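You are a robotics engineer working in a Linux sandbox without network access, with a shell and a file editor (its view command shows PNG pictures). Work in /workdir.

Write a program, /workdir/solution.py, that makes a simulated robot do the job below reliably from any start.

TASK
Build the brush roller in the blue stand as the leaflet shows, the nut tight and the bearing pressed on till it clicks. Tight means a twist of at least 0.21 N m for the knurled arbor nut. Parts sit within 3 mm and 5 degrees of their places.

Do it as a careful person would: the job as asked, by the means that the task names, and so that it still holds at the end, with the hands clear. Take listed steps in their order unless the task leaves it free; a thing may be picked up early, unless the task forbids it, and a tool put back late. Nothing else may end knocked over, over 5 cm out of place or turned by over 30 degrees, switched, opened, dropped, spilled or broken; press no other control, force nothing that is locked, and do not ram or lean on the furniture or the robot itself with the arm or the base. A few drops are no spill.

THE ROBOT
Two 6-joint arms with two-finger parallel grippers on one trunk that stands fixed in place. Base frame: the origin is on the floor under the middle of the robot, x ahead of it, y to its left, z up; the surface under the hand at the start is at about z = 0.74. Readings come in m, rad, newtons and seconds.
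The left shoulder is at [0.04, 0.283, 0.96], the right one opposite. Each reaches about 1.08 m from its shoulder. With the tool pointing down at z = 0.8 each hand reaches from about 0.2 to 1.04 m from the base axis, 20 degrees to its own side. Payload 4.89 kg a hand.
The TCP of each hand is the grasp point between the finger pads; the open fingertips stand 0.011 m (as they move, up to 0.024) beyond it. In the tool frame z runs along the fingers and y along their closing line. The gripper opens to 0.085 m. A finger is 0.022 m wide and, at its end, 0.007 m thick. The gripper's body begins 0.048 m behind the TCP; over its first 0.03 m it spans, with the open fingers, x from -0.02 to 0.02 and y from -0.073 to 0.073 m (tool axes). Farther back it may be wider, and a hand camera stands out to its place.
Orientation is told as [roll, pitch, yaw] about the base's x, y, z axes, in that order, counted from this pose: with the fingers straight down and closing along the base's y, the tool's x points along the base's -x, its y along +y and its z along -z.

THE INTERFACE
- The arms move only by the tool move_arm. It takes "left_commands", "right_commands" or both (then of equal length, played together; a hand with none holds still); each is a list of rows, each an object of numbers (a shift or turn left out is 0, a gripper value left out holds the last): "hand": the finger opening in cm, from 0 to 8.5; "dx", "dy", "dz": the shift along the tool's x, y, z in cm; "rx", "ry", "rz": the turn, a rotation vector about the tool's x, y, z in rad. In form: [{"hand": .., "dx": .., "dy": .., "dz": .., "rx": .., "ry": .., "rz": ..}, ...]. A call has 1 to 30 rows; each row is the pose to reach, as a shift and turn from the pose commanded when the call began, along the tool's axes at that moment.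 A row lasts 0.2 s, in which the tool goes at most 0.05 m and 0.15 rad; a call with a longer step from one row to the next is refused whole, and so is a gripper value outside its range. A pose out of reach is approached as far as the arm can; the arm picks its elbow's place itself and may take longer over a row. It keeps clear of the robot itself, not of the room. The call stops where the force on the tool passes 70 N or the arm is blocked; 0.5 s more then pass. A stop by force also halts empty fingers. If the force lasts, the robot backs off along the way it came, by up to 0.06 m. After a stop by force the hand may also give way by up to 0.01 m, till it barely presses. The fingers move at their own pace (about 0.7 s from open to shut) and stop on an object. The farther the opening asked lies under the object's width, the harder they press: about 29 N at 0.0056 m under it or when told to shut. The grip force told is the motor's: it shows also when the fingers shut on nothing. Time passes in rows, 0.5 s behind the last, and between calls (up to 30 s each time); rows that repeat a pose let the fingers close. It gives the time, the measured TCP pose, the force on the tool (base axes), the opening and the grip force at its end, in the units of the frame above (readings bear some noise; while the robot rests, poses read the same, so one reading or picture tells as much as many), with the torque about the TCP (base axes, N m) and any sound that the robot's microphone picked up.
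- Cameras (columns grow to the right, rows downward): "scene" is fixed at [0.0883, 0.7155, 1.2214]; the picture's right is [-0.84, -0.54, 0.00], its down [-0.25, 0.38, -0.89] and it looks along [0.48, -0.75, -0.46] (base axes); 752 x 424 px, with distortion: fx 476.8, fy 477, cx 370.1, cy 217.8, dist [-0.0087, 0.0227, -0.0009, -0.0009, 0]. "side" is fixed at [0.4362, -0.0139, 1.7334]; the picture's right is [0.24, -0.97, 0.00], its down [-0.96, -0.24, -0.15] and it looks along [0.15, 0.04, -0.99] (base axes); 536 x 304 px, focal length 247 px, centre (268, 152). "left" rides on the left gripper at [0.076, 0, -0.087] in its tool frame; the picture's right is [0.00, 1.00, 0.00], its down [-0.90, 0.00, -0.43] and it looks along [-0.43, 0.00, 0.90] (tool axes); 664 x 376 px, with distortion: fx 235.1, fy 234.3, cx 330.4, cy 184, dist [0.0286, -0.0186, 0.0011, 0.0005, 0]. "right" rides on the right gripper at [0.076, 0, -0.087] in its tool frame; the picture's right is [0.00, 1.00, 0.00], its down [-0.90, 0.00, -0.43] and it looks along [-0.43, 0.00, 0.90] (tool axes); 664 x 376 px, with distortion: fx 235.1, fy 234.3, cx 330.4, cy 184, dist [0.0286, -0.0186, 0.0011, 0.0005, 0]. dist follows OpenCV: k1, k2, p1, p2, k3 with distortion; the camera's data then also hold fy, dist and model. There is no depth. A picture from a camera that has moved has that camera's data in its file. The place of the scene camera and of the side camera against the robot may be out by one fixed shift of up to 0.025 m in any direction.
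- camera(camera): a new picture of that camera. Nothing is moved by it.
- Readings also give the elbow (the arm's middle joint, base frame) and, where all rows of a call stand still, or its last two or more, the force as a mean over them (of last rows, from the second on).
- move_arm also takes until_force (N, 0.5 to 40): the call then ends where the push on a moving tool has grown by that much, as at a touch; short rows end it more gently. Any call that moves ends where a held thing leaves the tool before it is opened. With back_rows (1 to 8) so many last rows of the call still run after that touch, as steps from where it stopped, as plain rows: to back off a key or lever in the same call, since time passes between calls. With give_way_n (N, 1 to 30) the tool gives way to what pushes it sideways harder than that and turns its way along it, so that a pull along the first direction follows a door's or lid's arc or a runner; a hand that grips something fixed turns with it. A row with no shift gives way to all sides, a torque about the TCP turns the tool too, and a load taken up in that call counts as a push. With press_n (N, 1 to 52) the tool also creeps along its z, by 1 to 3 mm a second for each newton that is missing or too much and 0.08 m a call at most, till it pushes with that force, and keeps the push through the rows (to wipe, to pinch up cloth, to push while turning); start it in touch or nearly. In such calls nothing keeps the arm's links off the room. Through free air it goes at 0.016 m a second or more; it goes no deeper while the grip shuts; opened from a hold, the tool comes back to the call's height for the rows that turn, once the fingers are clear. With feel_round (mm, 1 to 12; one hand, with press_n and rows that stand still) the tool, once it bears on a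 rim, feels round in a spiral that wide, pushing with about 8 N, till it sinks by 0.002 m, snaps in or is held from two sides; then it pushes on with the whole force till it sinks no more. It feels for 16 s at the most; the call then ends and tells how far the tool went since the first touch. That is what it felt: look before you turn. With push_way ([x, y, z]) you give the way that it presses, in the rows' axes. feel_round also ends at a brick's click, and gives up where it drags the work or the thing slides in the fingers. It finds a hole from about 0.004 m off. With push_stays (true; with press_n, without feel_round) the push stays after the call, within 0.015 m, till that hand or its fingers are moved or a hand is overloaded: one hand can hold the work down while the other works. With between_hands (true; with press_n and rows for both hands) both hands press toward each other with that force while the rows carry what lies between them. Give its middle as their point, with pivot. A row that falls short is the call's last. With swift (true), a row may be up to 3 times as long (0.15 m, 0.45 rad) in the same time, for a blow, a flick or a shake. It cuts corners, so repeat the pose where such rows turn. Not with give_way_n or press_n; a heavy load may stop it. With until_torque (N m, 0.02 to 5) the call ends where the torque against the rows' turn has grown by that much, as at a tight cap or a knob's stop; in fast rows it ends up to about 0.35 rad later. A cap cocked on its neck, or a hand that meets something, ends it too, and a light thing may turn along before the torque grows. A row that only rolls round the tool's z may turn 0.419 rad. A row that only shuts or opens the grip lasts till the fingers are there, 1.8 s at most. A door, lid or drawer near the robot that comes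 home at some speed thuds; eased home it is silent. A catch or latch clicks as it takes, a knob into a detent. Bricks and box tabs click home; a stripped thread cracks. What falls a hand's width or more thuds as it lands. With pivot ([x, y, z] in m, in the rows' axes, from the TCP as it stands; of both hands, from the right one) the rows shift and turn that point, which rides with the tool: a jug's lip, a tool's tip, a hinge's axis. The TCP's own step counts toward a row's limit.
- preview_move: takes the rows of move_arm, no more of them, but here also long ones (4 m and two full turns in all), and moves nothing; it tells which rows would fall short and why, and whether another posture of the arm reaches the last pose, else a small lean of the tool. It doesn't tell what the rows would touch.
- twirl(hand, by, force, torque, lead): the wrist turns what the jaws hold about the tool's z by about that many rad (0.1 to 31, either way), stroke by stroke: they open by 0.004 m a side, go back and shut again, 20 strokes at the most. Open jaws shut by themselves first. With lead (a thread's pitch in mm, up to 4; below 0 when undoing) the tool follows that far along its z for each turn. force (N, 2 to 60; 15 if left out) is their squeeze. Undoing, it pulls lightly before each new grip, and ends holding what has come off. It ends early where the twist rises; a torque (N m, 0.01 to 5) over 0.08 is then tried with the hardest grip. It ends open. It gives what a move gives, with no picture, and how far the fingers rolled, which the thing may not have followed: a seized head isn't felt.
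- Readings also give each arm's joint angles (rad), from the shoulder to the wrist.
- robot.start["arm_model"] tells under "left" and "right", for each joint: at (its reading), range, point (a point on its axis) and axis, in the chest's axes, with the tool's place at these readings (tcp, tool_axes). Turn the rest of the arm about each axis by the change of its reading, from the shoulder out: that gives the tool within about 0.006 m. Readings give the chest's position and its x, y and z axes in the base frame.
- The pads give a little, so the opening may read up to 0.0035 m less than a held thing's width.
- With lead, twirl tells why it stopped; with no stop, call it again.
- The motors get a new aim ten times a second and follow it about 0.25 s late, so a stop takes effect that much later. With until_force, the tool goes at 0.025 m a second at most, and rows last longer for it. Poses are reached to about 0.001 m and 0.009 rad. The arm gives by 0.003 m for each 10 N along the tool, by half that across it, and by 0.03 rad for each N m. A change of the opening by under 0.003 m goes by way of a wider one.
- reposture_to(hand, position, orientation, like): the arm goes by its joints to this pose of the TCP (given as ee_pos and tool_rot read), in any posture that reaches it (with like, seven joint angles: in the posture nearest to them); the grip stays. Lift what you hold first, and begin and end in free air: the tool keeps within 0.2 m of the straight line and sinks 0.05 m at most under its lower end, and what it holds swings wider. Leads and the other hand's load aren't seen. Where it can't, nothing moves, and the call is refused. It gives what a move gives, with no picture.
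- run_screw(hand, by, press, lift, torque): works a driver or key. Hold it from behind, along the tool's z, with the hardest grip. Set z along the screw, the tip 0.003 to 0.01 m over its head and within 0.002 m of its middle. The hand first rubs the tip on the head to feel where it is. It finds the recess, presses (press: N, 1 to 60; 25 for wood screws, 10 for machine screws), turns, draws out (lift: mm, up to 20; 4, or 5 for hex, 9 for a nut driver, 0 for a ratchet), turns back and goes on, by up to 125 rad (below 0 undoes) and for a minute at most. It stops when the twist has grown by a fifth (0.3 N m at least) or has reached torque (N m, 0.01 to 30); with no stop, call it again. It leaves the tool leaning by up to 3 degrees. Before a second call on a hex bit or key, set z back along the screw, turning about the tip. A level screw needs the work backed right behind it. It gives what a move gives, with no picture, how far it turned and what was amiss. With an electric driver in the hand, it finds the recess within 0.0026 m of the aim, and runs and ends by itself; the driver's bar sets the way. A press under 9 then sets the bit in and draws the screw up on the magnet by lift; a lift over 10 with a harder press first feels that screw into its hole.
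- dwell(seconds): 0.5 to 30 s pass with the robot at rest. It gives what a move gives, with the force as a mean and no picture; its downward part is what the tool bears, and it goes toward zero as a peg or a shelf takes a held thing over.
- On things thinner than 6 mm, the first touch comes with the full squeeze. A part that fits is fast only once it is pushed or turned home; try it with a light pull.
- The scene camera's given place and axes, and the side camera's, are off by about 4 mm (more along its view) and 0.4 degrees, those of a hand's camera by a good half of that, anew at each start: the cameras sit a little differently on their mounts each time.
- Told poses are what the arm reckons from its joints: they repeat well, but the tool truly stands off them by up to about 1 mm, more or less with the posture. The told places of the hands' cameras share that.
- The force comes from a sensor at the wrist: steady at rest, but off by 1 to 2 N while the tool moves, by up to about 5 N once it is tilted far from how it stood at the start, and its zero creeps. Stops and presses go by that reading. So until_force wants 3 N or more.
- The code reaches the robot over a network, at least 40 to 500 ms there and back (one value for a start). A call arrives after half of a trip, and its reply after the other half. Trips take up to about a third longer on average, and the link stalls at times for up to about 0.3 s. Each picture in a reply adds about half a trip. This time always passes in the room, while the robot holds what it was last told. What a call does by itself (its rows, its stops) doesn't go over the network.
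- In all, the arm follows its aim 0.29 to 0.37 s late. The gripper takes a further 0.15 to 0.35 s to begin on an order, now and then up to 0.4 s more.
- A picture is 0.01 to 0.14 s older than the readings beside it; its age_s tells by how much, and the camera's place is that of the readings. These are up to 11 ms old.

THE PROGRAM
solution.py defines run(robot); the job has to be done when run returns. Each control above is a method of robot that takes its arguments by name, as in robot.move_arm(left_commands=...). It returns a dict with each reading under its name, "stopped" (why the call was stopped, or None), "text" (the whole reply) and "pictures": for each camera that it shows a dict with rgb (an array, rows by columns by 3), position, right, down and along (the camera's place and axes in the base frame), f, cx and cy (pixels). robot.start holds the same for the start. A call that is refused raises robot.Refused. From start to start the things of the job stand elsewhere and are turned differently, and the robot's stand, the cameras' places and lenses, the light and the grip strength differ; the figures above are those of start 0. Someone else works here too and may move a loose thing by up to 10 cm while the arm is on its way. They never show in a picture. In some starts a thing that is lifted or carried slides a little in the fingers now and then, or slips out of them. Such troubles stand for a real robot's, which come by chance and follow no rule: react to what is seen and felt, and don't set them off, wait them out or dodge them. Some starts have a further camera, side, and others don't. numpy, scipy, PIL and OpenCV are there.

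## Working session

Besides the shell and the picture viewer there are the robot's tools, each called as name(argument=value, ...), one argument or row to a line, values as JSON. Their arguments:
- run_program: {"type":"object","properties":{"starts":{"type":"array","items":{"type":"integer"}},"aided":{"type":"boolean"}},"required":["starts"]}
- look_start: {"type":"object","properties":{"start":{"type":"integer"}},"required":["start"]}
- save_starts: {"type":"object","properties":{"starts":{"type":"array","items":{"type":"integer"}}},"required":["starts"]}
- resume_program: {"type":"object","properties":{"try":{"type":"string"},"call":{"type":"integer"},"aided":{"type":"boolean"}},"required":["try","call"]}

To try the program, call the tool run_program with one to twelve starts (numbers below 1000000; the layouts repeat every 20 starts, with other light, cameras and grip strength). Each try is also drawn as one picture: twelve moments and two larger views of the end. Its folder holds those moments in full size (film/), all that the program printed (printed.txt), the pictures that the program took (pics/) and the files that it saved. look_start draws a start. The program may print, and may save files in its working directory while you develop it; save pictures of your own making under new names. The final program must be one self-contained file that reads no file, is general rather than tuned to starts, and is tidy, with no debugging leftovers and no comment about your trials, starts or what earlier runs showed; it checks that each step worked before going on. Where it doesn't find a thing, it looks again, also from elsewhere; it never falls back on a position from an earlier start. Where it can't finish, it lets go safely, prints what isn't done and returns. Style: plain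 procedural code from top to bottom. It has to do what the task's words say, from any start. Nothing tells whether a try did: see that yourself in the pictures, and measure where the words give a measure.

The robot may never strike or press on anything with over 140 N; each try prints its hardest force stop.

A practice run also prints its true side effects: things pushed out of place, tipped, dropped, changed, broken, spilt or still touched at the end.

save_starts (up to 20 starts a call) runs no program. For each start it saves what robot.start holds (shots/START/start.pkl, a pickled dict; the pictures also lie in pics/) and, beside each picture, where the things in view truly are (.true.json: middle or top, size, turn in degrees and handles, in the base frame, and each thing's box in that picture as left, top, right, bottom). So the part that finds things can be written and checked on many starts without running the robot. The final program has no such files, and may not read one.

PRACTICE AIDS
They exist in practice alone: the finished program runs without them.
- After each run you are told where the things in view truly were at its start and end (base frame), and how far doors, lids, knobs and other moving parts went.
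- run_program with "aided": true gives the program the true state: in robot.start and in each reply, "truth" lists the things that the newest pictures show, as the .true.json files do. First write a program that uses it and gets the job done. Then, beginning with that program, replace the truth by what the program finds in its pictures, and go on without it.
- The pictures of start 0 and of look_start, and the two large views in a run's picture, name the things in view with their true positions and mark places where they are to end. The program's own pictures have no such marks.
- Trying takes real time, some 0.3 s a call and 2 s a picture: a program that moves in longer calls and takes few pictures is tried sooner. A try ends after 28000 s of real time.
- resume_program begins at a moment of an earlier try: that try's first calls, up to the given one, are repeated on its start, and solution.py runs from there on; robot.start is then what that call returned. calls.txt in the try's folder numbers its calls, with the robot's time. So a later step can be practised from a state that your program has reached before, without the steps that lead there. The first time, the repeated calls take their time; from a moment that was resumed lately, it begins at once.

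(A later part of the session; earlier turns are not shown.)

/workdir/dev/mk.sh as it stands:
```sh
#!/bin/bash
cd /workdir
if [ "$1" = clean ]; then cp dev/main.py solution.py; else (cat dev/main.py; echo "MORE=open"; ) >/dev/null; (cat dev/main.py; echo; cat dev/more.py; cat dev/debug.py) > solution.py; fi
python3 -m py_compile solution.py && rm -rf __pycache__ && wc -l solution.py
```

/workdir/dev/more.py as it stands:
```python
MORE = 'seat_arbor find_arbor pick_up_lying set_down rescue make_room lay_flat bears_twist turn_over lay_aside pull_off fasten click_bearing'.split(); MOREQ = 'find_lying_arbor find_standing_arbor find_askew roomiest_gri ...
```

View /tmp/m.png

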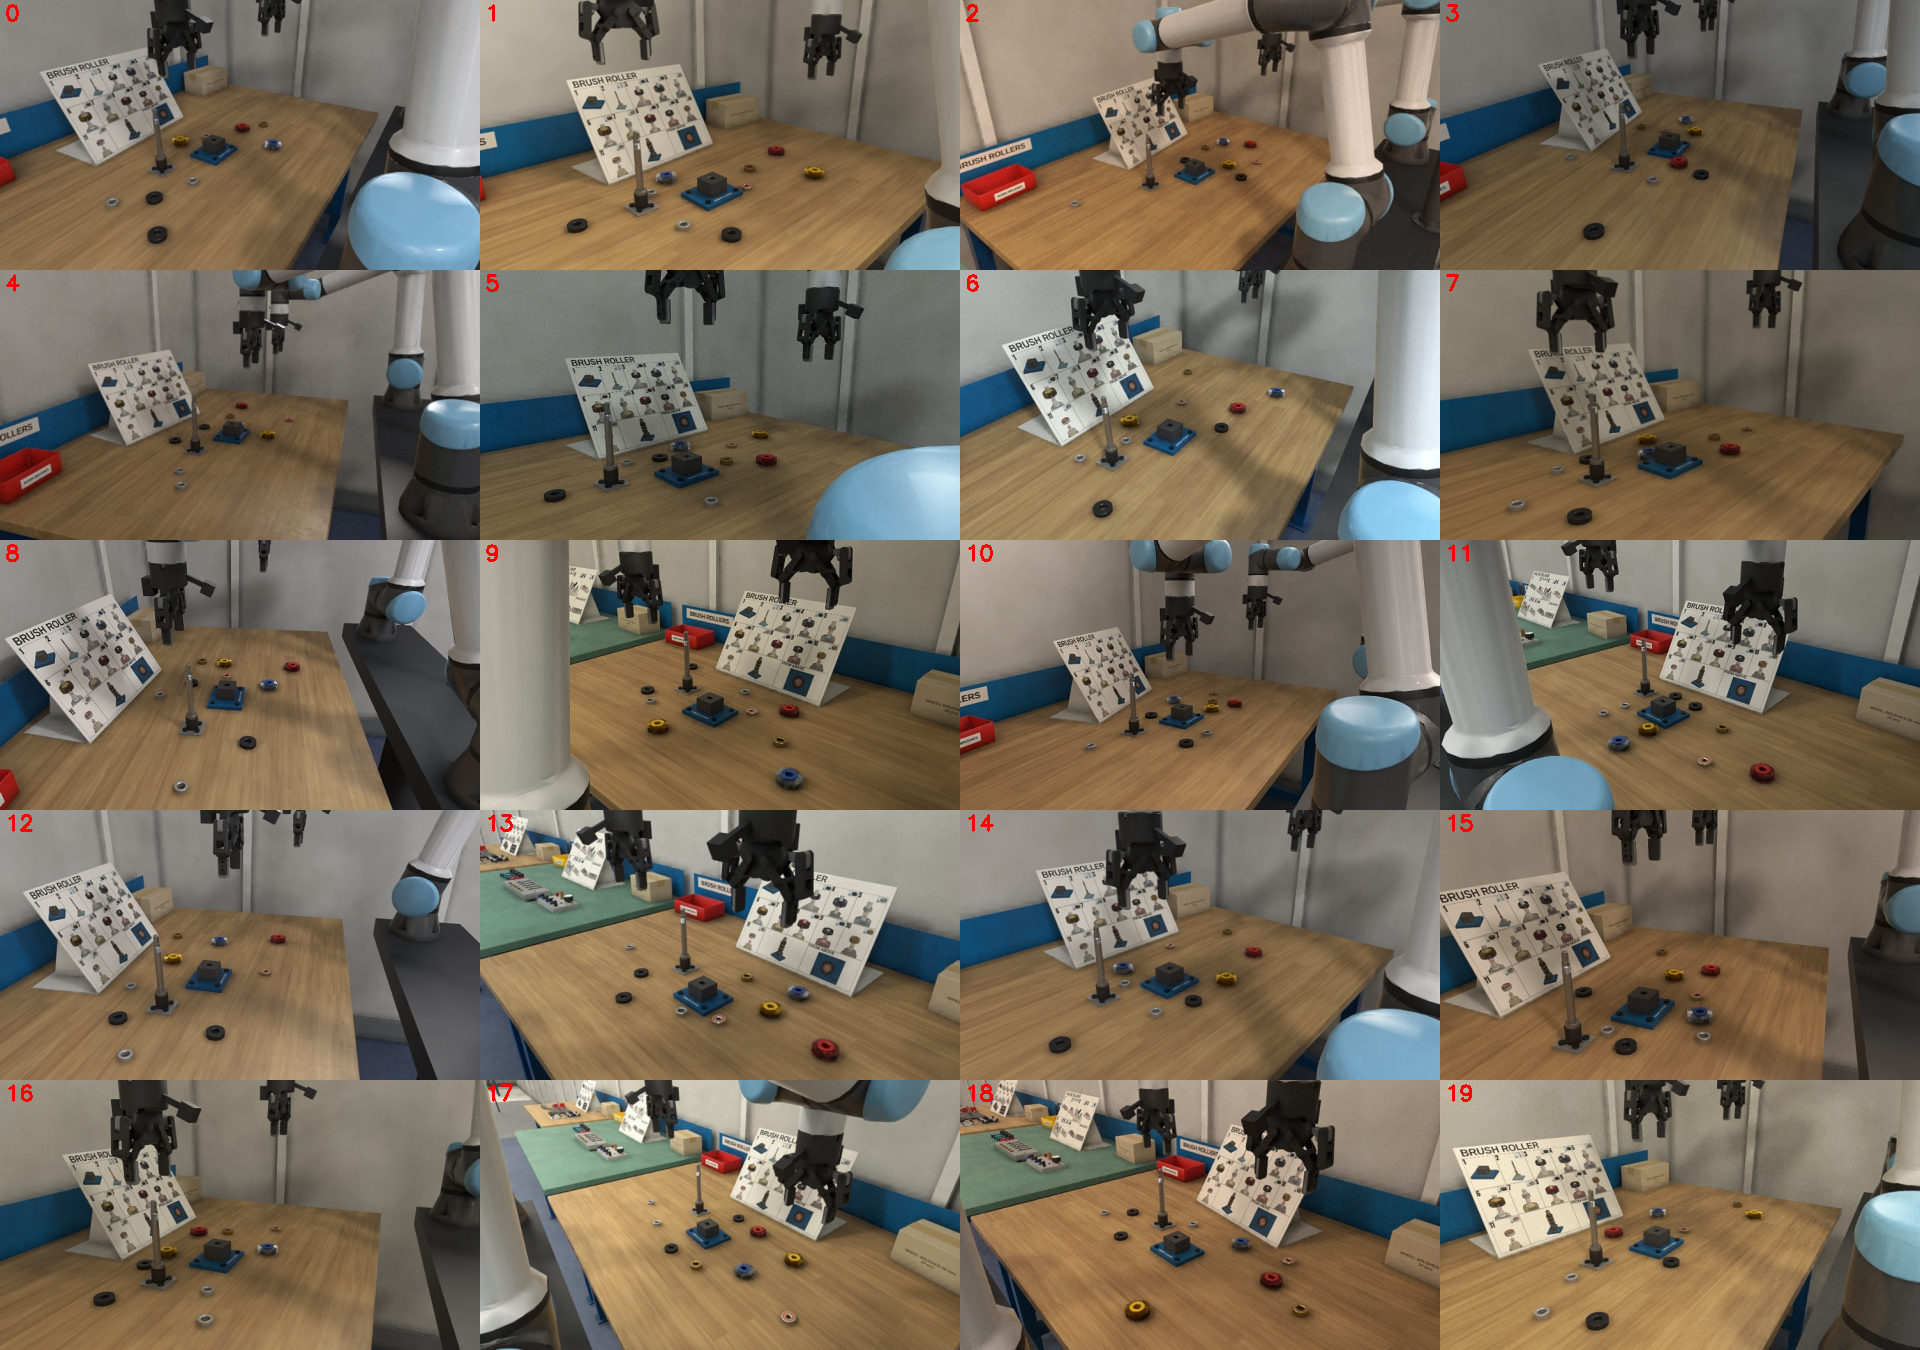

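```bash
cd /workdir && dev/mk.sh clean && cmp solution.py dev/main.py && grep -n "open(\|truth\|pickle\|print(" solution.py; grep -n "#" solution.py | cut -c1-150
```

```text
1302 solution.py
1293:        print('The brush roller is built.')
1295:        print(f'Stopped: {trouble}. Not done: {", ".join(to_do)}.')
1302:            print(f'The {arm["name"]} hand could not be parked: {trouble}.')
15:# Sizes, the radii of the circles seen on top, and the colours of face and rim against the wood (see TINT).
30:# The stand's plate, block and socket: half length, half width, height.
32:# Heights on the arbor over its foot.
51:# Log RGB to brightness, redness and yellowness.
53:# Where the hands look from, round by round: x, y, z and forward tilt.
63:# ---------------------------------------------------------------- pictures
87:    # Where wood or brass is overexposed, the red that is cut off follows from the green.
141:# ---------------------------------------------------------------- fitting edges
249:# ---------------------------------------------------------------- finding things
325:    # The nut is much like the wood: its outline may hardly show, but its bore must.
379:    # Its shape from above, zone by zone: weight, from and to along it, from and to beside it.
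402:        # The polished shaft mirrors the table; only the tip, the thread and the collar show as steel.
430:        # The nut and the bearing are much like the wood, but their faces tell. A slanted face is lighter or darker.
452:# ---------------------------------------------------------------- moving
668:# ---------------------------------------------------------------- looking about
756:# ---------------------------------------------------------------- the arbor
822:            # It has slid so far that the fingers no longer guide it.
866:        # A finger has landed on something beside the arbor: roll it clear of that first.
872:        # Its collar keeps the foot a little higher than the top.
894:# ---------------------------------------------------------------- the rings
1000:        # On its rim the nut has the wood's colour and shows only as a dark patch.
1007:    # The edges and bolts of the stand and the holder look a little odd too.
1156:# ---------------------------------------------------------------- the nut and the bearing
1266:# ---------------------------------------------------------------- the job
```

run_program(
  starts=[160,161,162,163,164,165,166,167,168,169,170,171],
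)

```text
start 160: the program ran to its end; ended at 570 s after 298 calls; force stops 0; side effects: none; picture: runs/036_start160/film.png
truly, at the start (base frame, m): arbor middle [0.67, 0.21, 0.839], turned -78.0 degrees; arbor flange middle [0.587, 0.321, 0.745], turned 175.0 degrees; steel wheel brush middle [0.459, -0.085, 0.75], turned -46.0 degrees; spacer ring middle [0.551, 0.213, 0.745], turned 32.0 degrees; brass wheel brush middle [0.736, 0.058, 0.75], turned 14.0 degrees; spacer ring middle [0.657, 0.39, 0.745], turned 173.0 degrees; nylon wheel brush middle [0.614, -0.145, 0.75], turned 33.0 degrees; arbor flange middle [0.488, 0.407, 0.745], turned -37.0 degrees; knurled arbor nut middle [0.566, -0.219, 0.747], turned -105.0 degrees; ball bearing middle [0.689, -0.024, 0.745], turned -164.0 degrees
truly, at the end (base frame, m): arbor middle [0.6, 0.05, 0.849], turned -90.0 degrees; arbor flange middle [0.6, 0.05, 0.803], turned 175.0 degrees; steel wheel brush middle [0.6, 0.05, 0.819], turned -50.0 degrees; spacer ring middle [0.6, 0.05, 0.835], turned 39.0 degrees; brass wheel brush middle [0.6, 0.05, 0.851], turned 55.0 degrees; spacer ring middle [0.6, 0.05, 0.867], turned 168.0 degrees; nylon wheel brush middle [0.6, 0.05, 0.882], turned 27.0 degrees; arbor flange middle [0.6, 0.05, 0.898], turned -42.0 degrees; knurled arbor nut middle [0.6, 0.05, 0.911], turned -133.0 degrees; ball bearing middle [0.6, 0.05, 0.927], turned 180.0 degrees
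The brush roller is built.

start 161: the program ran to its end; ended at 664 s after 331 calls; force stops 0; side effects: none; picture: runs/036_start161/film.png
truly, at the start (base frame, m): arbor middle [0.72, 0.26, 0.839], turned -78.0 degrees; arbor flange middle [0.743, 0.405, 0.745], turned -168.0 degrees; steel wheel brush middle [0.799, 0.131, 0.75], turned -57.0 degrees; spacer ring middle [0.586, 0.242, 0.745], turned -49.0 degrees; brass wheel brush middle [0.537, -0.182, 0.75], turned 35.0 degrees; spacer ring middle [0.759, 0.207, 0.745], turned 90.0 degrees; nylon wheel brush middle [0.717, -0.243, 0.75], turned 152.0 degrees; arbor flange middle [0.491, 0.193, 0.745], turned -28.0 degrees; knurled arbor nut middle [0.688, -0.082, 0.747], turned 77.0 degrees; ball bearing middle [0.617, 0.011, 0.745], turned 93.0 degrees
truly, at the end (base frame, m): arbor middle [0.65, 0.1, 0.849], turned -89.0 degrees; arbor flange middle [0.65, 0.1, 0.898], turned -175.0 degrees; steel wheel brush middle [0.65, 0.1, 0.819], turned -58.0 degrees; spacer ring middle [0.65, 0.1, 0.835], turned -44.0 degrees; brass wheel brush middle [0.65, 0.1, 0.851], turned 28.0 degrees; spacer ring middle [0.65, 0.1, 0.867], turned 129.0 degrees; nylon wheel brush middle [0.65, 0.1, 0.882], turned 146.0 degrees; arbor flange middle [0.65, 0.1, 0.803], turned -27.0 degrees; knurled arbor nut middle [0.65, 0.1, 0.911], turned 51.0 degrees; ball bearing middle [0.65, 0.1, 0.927], turned 3.0 degrees
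The brush roller is built.

start 162: the program ran to its end; ended at 656 s after 352 calls; force stops 0; side effects: none; picture: runs/036_start162/film.png
truly, at the start (base frame, m): arbor middle [0.72, 0.26, 0.839], turned -78.0 degrees; arbor flange middle [0.751, 0.037, 0.745], turned -100.0 degrees; steel wheel brush middle [0.733, -0.201, 0.75], turned 20.0 degrees; spacer ring middle [0.82, 0.498, 0.745], turned -85.0 degrees; brass wheel brush middle [0.589, -0.031, 0.75], turned 21.0 degrees; spacer ring middle [0.811, 0.178, 0.745], turned -129.0 degrees; nylon wheel brush middle [0.625, -0.251, 0.75], turned 110.0 degrees; arbor flange middle [0.501, 0.018, 0.745], turned -65.0 degrees; knurled arbor nut middle [0.763, -0.107, 0.747], turned -54.0 degrees; ball bearing middle [0.52, -0.125, 0.745], turned -136.0 degrees
truly, at the end (base frame, m): arbor middle [0.65, 0.1, 0.849], turned -88.0 degrees; arbor flange middle [0.65, 0.1, 0.803], turned -100.0 degrees; steel wheel brush middle [0.65, 0.1, 0.819], turned 13.0 degrees; spacer ring middle [0.65, 0.1, 0.867], turned -95.0 degrees; brass wheel brush middle [0.65, 0.1, 0.851], turned 7.0 degrees; spacer ring middle [0.65, 0.1, 0.835], turned -139.0 degrees; nylon wheel brush middle [0.65, 0.1, 0.882], turned 95.0 degrees; arbor flange middle [0.65, 0.1, 0.898], turned -83.0 degrees; knurled arbor nut middle [0.65, 0.1, 0.911], turned -101.0 degrees; ball bearing middle [0.65, 0.1, 0.927], turned -135.0 degrees
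The brush roller is built.

start 163: the program ran to its end; ended at 584 s after 331 calls; force stops 0; side effects: none; picture: runs/036_start163/film.png
truly, at the start (base frame, m): arbor middle [0.67, 0.21, 0.839], turned -78.0 degrees; arbor flange middle [0.451, 0.173, 0.745], turned 88.0 degrees; steel wheel brush middle [0.646, -0.219, 0.75], turned 69.0 degrees; spacer ring middle [0.559, 0.253, 0.745], turned 158.0 degrees; brass wheel brush middle [0.57, -0.116, 0.75], turned 49.0 degrees; spacer ring middle [0.847, 0.23, 0.745], turned -86.0 degrees; nylon wheel brush middle [0.531, 0.14, 0.75], turned -103.0 degrees; arbor flange middle [0.576, 0.484, 0.745], turned 55.0 degrees; knurled arbor nut middle [0.777, -0.086, 0.747], turned -66.0 degrees; ball bearing middle [0.679, -0.087, 0.745], turned 21.0 degrees; leaflet middle [0.936, -0.034, 0.873], turned -84.0 degrees
truly, at the end (base frame, m): arbor middle [0.6, 0.05, 0.849], turned -88.0 degrees; arbor flange middle [0.6, 0.05, 0.803], turned 81.0 degrees; steel wheel brush middle [0.6, 0.05, 0.819], turned 64.0 degrees; spacer ring middle [0.6, 0.05, 0.835], turned 156.0 degrees; brass wheel brush middle [0.6, 0.05, 0.851], turned 41.0 degrees; spacer ring middle [0.6, 0.05, 0.867], turned -22.0 degrees; nylon wheel brush middle [0.6, 0.05, 0.882], turned -89.0 degrees; arbor flange middle [0.6, 0.05, 0.898], turned 40.0 degrees; knurled arbor nut middle [0.6, 0.05, 0.911], turned -100.0 degrees; ball bearing middle [0.6, 0.05, 0.927], turned 21.0 degrees
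The brush roller is built.

start 164: the program ran to its end; ended at 722 s after 352 calls; force stops 0; side effects: none; picture: runs/036_start164/film.png
truly, at the start (base frame, m): arbor middle [0.72, 0.16, 0.839], turned -78.0 degrees; arbor flange middle [0.78, -0.051, 0.745], turned 32.0 degrees; steel wheel brush middle [0.658, -0.093, 0.75], turned -68.0 degrees; spacer ring middle [0.698, 0.316, 0.745], turned 164.0 degrees; brass wheel brush middle [0.528, -0.037, 0.75], turned -59.0 degrees; spacer ring middle [0.655, 0.39, 0.745], turned -105.0 degrees; nylon wheel brush middle [0.725, -0.35, 0.75], turned 140.0 degrees; arbor flange middle [0.82, 0.109, 0.745], turned -73.0 degrees; knurled arbor nut middle [0.728, -0.202, 0.747], turned -171.0 degrees; ball bearing middle [0.489, -0.239, 0.745], turned -101.0 degrees
truly, at the end (base frame, m): arbor middle [0.65, 0.0, 0.849], turned -91.0 degrees; arbor flange middle [0.65, 0.0, 0.803], turned 25.0 degrees; steel wheel brush middle [0.65, 0.0, 0.819], turned -170.0 degrees; spacer ring middle [0.65, 0.0, 0.835], turned 158.0 degrees; brass wheel brush middle [0.65, 0.0, 0.851], turned -70.0 degrees; spacer ring middle [0.65, 0.0, 0.867], turned -123.0 degrees; nylon wheel brush middle [0.65, 0.0, 0.882], turned 120.0 degrees; arbor flange middle [0.65, 0.0, 0.898], turned -94.0 degrees; knurled arbor nut middle [0.65, 0.0, 0.911], turned 145.0 degrees; ball bearing middle [0.65, 0.0, 0.927], turned -102.0 degrees
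The brush roller is built.

start 165: the program ran to its end; ended at 664 s after 361 calls; force stops 0; side effects: none; picture: runs/036_start165/film.png
truly, at the start (base frame, m): arbor middle [0.77, 0.21, 0.839], turned -78.0 degrees; arbor flange middle [0.838, 0.035, 0.745], turned 74.0 degrees; steel wheel brush middle [0.871, -0.06, 0.75], turned 133.0 degrees; spacer ring middle [0.86, 0.12, 0.745], turned -121.0 degrees; brass wheel brush middle [0.797, -0.329, 0.75], turned -32.0 degrees; spacer ring middle [0.547, 0.107, 0.745], turned -53.0 degrees; nylon wheel brush middle [0.625, -0.155, 0.75], turned -54.0 degrees; arbor flange middle [0.786, 0.328, 0.745], turned -48.0 degrees; knurled arbor nut middle [0.695, -0.077, 0.747], turned -118.0 degrees; ball bearing middle [0.787, -0.188, 0.745], turned -55.0 degrees
truly, at the end (base frame, m): arbor middle [0.7, 0.05, 0.849], turned -92.0 degrees; arbor flange middle [0.7, 0.05, 0.803], turned 71.0 degrees; steel wheel brush middle [0.7, 0.05, 0.819], turned 130.0 degrees; spacer ring middle [0.7, 0.05, 0.867], turned -138.0 degrees; brass wheel brush middle [0.7, 0.05, 0.851], turned -47.0 degrees; spacer ring middle [0.7, 0.05, 0.835], turned -51.0 degrees; nylon wheel brush middle [0.7, 0.05, 0.882], turned -76.0 degrees; arbor flange middle [0.7, 0.05, 0.898], turned -67.0 degrees; knurled arbor nut middle [0.7, 0.05, 0.911], turned -159.0 degrees; ball bearing middle [0.7, 0.05, 0.927], turned -53.0 degrees
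The brush roller is built.

start 166: the program ran to its end; ended at 688 s after 385 calls; force stops 0; side effects: none; picture: runs/036_start166/film.png
truly, at the start (base frame, m): arbor middle [0.67, 0.26, 0.839], turned -78.0 degrees; arbor flange middle [0.503, -0.024, 0.745], turned -121.0 degrees; steel wheel brush middle [0.442, -0.322, 0.75], turned 100.0 degrees; spacer ring middle [0.696, 0.178, 0.745], turned -85.0 degrees; brass wheel brush middle [0.754, 0.095, 0.75], turned 126.0 degrees; spacer ring middle [0.744, 0.301, 0.745], turned 82.0 degrees; nylon wheel brush middle [0.509, -0.148, 0.75], turned -148.0 degrees; arbor flange middle [0.568, 0.398, 0.745], turned 88.0 degrees; knurled arbor nut middle [0.81, -0.315, 0.747], turned -94.0 degrees; ball bearing middle [0.691, -0.093, 0.745], turned 50.0 degrees; supply carton middle [1.025, -0.41, 0.79], turned -94.0 degrees
truly, at the end (base frame, m): arbor middle [0.6, 0.1, 0.849], turned -89.0 degrees; arbor flange middle [0.6, 0.1, 0.803], turned -136.0 degrees; steel wheel brush middle [0.6, 0.1, 0.819], turned 94.0 degrees; spacer ring middle [0.6, 0.1, 0.835], turned -77.0 degrees; brass wheel brush middle [0.6, 0.1, 0.851], turned 120.0 degrees; spacer ring middle [0.6, 0.1, 0.867], turned -92.0 degrees; nylon wheel brush middle [0.6, 0.1, 0.882], turned -153.0 degrees; arbor flange middle [0.6, 0.1, 0.898], turned -174.0 degrees; knurled arbor nut middle [0.6, 0.1, 0.911], turned -124.0 degrees; ball bearing middle [0.6, 0.1, 0.927], turned 46.0 degrees
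The brush roller is built.

start 167: the program ran to its end; ended at 604 s after 311 calls; force stops 0; side effects: none; picture: runs/036_start167/film.png
truly, at the start (base frame, m): arbor middle [0.72, 0.26, 0.839], turned -78.0 degrees; arbor flange middle [0.61, 0.384, 0.745], turned 100.0 degrees; steel wheel brush middle [0.728, 0.092, 0.75], turned 52.0 degrees; spacer ring middle [0.73, 0.434, 0.745], turned -63.0 degrees; brass wheel brush middle [0.822, 0.005, 0.75], turned 18.0 degrees; spacer ring middle [0.823, 0.292, 0.745], turned 35.0 degrees; nylon wheel brush middle [0.592, -0.069, 0.75], turned -70.0 degrees; arbor flange middle [0.826, 0.206, 0.745], turned 119.0 degrees; knurled arbor nut middle [0.69, -0.143, 0.747], turned 53.0 degrees; ball bearing middle [0.663, -0.285, 0.745], turned 27.0 degrees
truly, at the end (base frame, m): arbor middle [0.65, 0.1, 0.849], turned -92.0 degrees; arbor flange middle [0.65, 0.1, 0.898], turned 97.0 degrees; steel wheel brush middle [0.65, 0.1, 0.819], turned -126.0 degrees; spacer ring middle [0.65, 0.1, 0.867], turned -73.0 degrees; brass wheel brush middle [0.65, 0.1, 0.851], turned 3.0 degrees; spacer ring middle [0.65, 0.1, 0.835], turned 36.0 degrees; nylon wheel brush middle [0.65, 0.1, 0.882], turned -75.0 degrees; arbor flange middle [0.65, 0.1, 0.803], turned 115.0 degrees; knurled arbor nut middle [0.65, 0.1, 0.911], turned 31.0 degrees; ball bearing middle [0.65, 0.1, 0.927], turned 27.0 degrees
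The brush roller is built.

start 168: the program ran to its end; ended at 599 s after 300 calls; force stops 0; side effects: none; picture: runs/036_start168/film.png
truly, at the start (base frame, m): arbor middle [0.67, 0.21, 0.839], turned -78.0 degrees; arbor flange middle [0.728, -0.026, 0.745], turned -40.0 degrees; steel wheel brush middle [0.477, -0.034, 0.75], turned 136.0 degrees; spacer ring middle [0.645, 0.421, 0.745], turned 30.0 degrees; brass wheel brush middle [0.642, -0.182, 0.75], turned -22.0 degrees; spacer ring middle [0.806, 0.061, 0.745], turned 55.0 degrees; nylon wheel brush middle [0.397, -0.177, 0.75], turned -94.0 degrees; arbor flange middle [0.519, 0.258, 0.745], turned 51.0 degrees; knurled arbor nut middle [0.727, -0.194, 0.747], turned -63.0 degrees; ball bearing middle [0.621, -0.088, 0.745], turned -69.0 degrees; supply carton middle [1.025, -0.46, 0.79], turned -94.0 degrees
truly, at the end (base frame, m): arbor middle [0.6, 0.05, 0.849], turned -89.0 degrees; arbor flange middle [0.6, 0.05, 0.803], turned -45.0 degrees; steel wheel brush middle [0.6, 0.05, 0.819], turned 135.0 degrees; spacer ring middle [0.6, 0.05, 0.867], turned 22.0 degrees; brass wheel brush middle [0.6, 0.05, 0.851], turned -25.0 degrees; spacer ring middle [0.6, 0.05, 0.835], turned 45.0 degrees; nylon wheel brush middle [0.6, 0.05, 0.882], turned -102.0 degrees; arbor flange middle [0.6, 0.05, 0.898], turned 41.0 degrees; knurled arbor nut middle [0.6, 0.05, 0.911], turned -93.0 degrees; ball bearing middle [0.6, 0.05, 0.927], turned -71.0 degrees
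The brush roller is built.

start 169: the program ran to its end; ended at 625 s after 350 calls; force stops 0; side effects: none; picture: runs/036_start169/film.png
truly, at the start (base frame, m): arbor middle [0.72, 0.21, 0.839], turned -78.0 degrees; arbor flange middle [0.627, 0.293, 0.745], turned 161.0 degrees; steel wheel brush middle [0.54, -0.266, 0.75], turned 65.0 degrees; spacer ring middle [0.818, 0.056, 0.745], turned -158.0 degrees; brass wheel brush middle [0.498, 0.09, 0.75], turned 120.0 degrees; spacer ring middle [0.584, 0.226, 0.745], turned 75.0 degrees; nylon wheel brush middle [0.793, -0.113, 0.75], turned -86.0 degrees; arbor flange middle [0.865, 0.338, 0.745], turned 128.0 degrees; knurled arbor nut middle [0.647, -0.177, 0.747], turned 124.0 degrees; ball bearing middle [0.726, -0.034, 0.745], turned -156.0 degrees
truly, at the end (base frame, m): arbor middle [0.65, 0.051, 0.849], turned -90.0 degrees; arbor flange middle [0.65, 0.051, 0.803], turned 162.0 degrees; steel wheel brush middle [0.65, 0.05, 0.819], turned 52.0 degrees; spacer ring middle [0.649, 0.05, 0.835], turned -177.0 degrees; brass wheel brush middle [0.65, 0.051, 0.851], turned 108.0 degrees; spacer ring middle [0.65, 0.05, 0.867], turned 57.0 degrees; nylon wheel brush middle [0.65, 0.05, 0.882], turned -108.0 degrees; arbor flange middle [0.65, 0.05, 0.898], turned 109.0 degrees; knurled arbor nut middle [0.65, 0.051, 0.911], turned 85.0 degrees; ball bearing middle [0.65, 0.051, 0.927], turned 92.0 degrees
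The brush roller is built.

start 170: the program ran to its end; ended at 643 s after 297 calls; force stops 0; side effects: none; picture: runs/036_start170/film.png
truly, at the start (base frame, m): arbor middle [0.72, 0.11, 0.839], turned -78.0 degrees; arbor flange middle [0.535, 0.104, 0.745], turned 42.0 degrees; steel wheel brush middle [0.783, -0.197, 0.75], turned -136.0 degrees; spacer ring middle [0.75, 0.258, 0.745], turned 159.0 degrees; brass wheel brush middle [0.612, -0.184, 0.75], turned 96.0 degrees; spacer ring middle [0.522, 0.01, 0.745], turned 135.0 degrees; nylon wheel brush middle [0.565, -0.278, 0.75], turned -6.0 degrees; arbor flange middle [0.762, -0.027, 0.745], turned -159.0 degrees; knurled arbor nut middle [0.649, -0.261, 0.747], turned -92.0 degrees; ball bearing middle [0.703, -0.37, 0.745], turned 19.0 degrees
truly, at the end (base frame, m): arbor middle [0.65, -0.05, 0.849], turned -89.0 degrees; arbor flange middle [0.65, -0.05, 0.803], turned 45.0 degrees; steel wheel brush middle [0.65, -0.05, 0.819], turned -140.0 degrees; spacer ring middle [0.65, -0.05, 0.867], turned 158.0 degrees; brass wheel brush middle [0.65, -0.05, 0.851], turned 95.0 degrees; spacer ring middle [0.65, -0.049, 0.835], turned 136.0 degrees; nylon wheel brush middle [0.65, -0.05, 0.882], turned -14.0 degrees; arbor flange middle [0.65, -0.05, 0.898], turned -124.0 degrees; knurled arbor nut middle [0.65, -0.05, 0.911], turned -126.0 degrees; ball bearing middle [0.65, -0.05, 0.927], turned 21.0 degrees
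The brush roller is built.

start 171: the program ran to its end; ended at 709 s after 354 calls; force stops 0; side effects: none; picture: runs/036_start171/film.png
truly, at the start (base frame, m): arbor middle [0.67, 0.16, 0.839], turned -78.0 degrees; arbor flange middle [0.704, -0.032, 0.745], turned -84.0 degrees; steel wheel brush middle [0.41, -0.038, 0.75], turned 46.0 degrees; spacer ring middle [0.556, 0.124, 0.745], turned 99.0 degrees; brass wheel brush middle [0.507, -0.039, 0.75], turned 117.0 degrees; spacer ring middle [0.481, 0.129, 0.745], turned -107.0 degrees; nylon wheel brush middle [0.558, -0.361, 0.75], turned 109.0 degrees; arbor flange middle [0.714, 0.063, 0.745], turned 58.0 degrees; knurled arbor nut middle [0.653, -0.176, 0.747], turned -53.0 degrees; ball bearing middle [0.505, -0.239, 0.745], turned 123.0 degrees; leaflet middle [0.894, 0.013, 0.873], turned -87.0 degrees
truly, at the end (base frame, m): arbor middle [0.6, 0.0, 0.849], turned -88.0 degrees; arbor flange middle [0.6, 0.001, 0.803], turned -104.0 degrees; steel wheel brush middle [0.6, 0.0, 0.819], turned 46.0 degrees; spacer ring middle [0.6, 0.001, 0.835], turned 107.0 degrees; brass wheel brush middle [0.6, 0.0, 0.851], turned 115.0 degrees; spacer ring middle [0.6, 0.0, 0.867], turned -115.0 degrees; nylon wheel brush middle [0.6, 0.0, 0.882], turned 95.0 degrees; arbor flange middle [0.6, 0.0, 0.898], turned 63.0 degrees; knurled arbor nut middle [0.6, 0.0, 0.911], turned -74.0 degrees; ball bearing middle [0.6, 0.0, 0.927], turned 123.0 degrees
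The brush roller is built.
```

```bash
cd /workdir; ls runs/036_start160; cut -d' ' -f4- runs/036_start16*/calls.txt runs/036_start17*/calls.txt | sed 's/[0-9.]\+/N/g' | sort | uniq -c | sort -rn | head -20
```

```text
calls.txt
film
film.png
pics
printed.txt
solution.py
   3208 move_arm
    802 camera
     12 twirl
```

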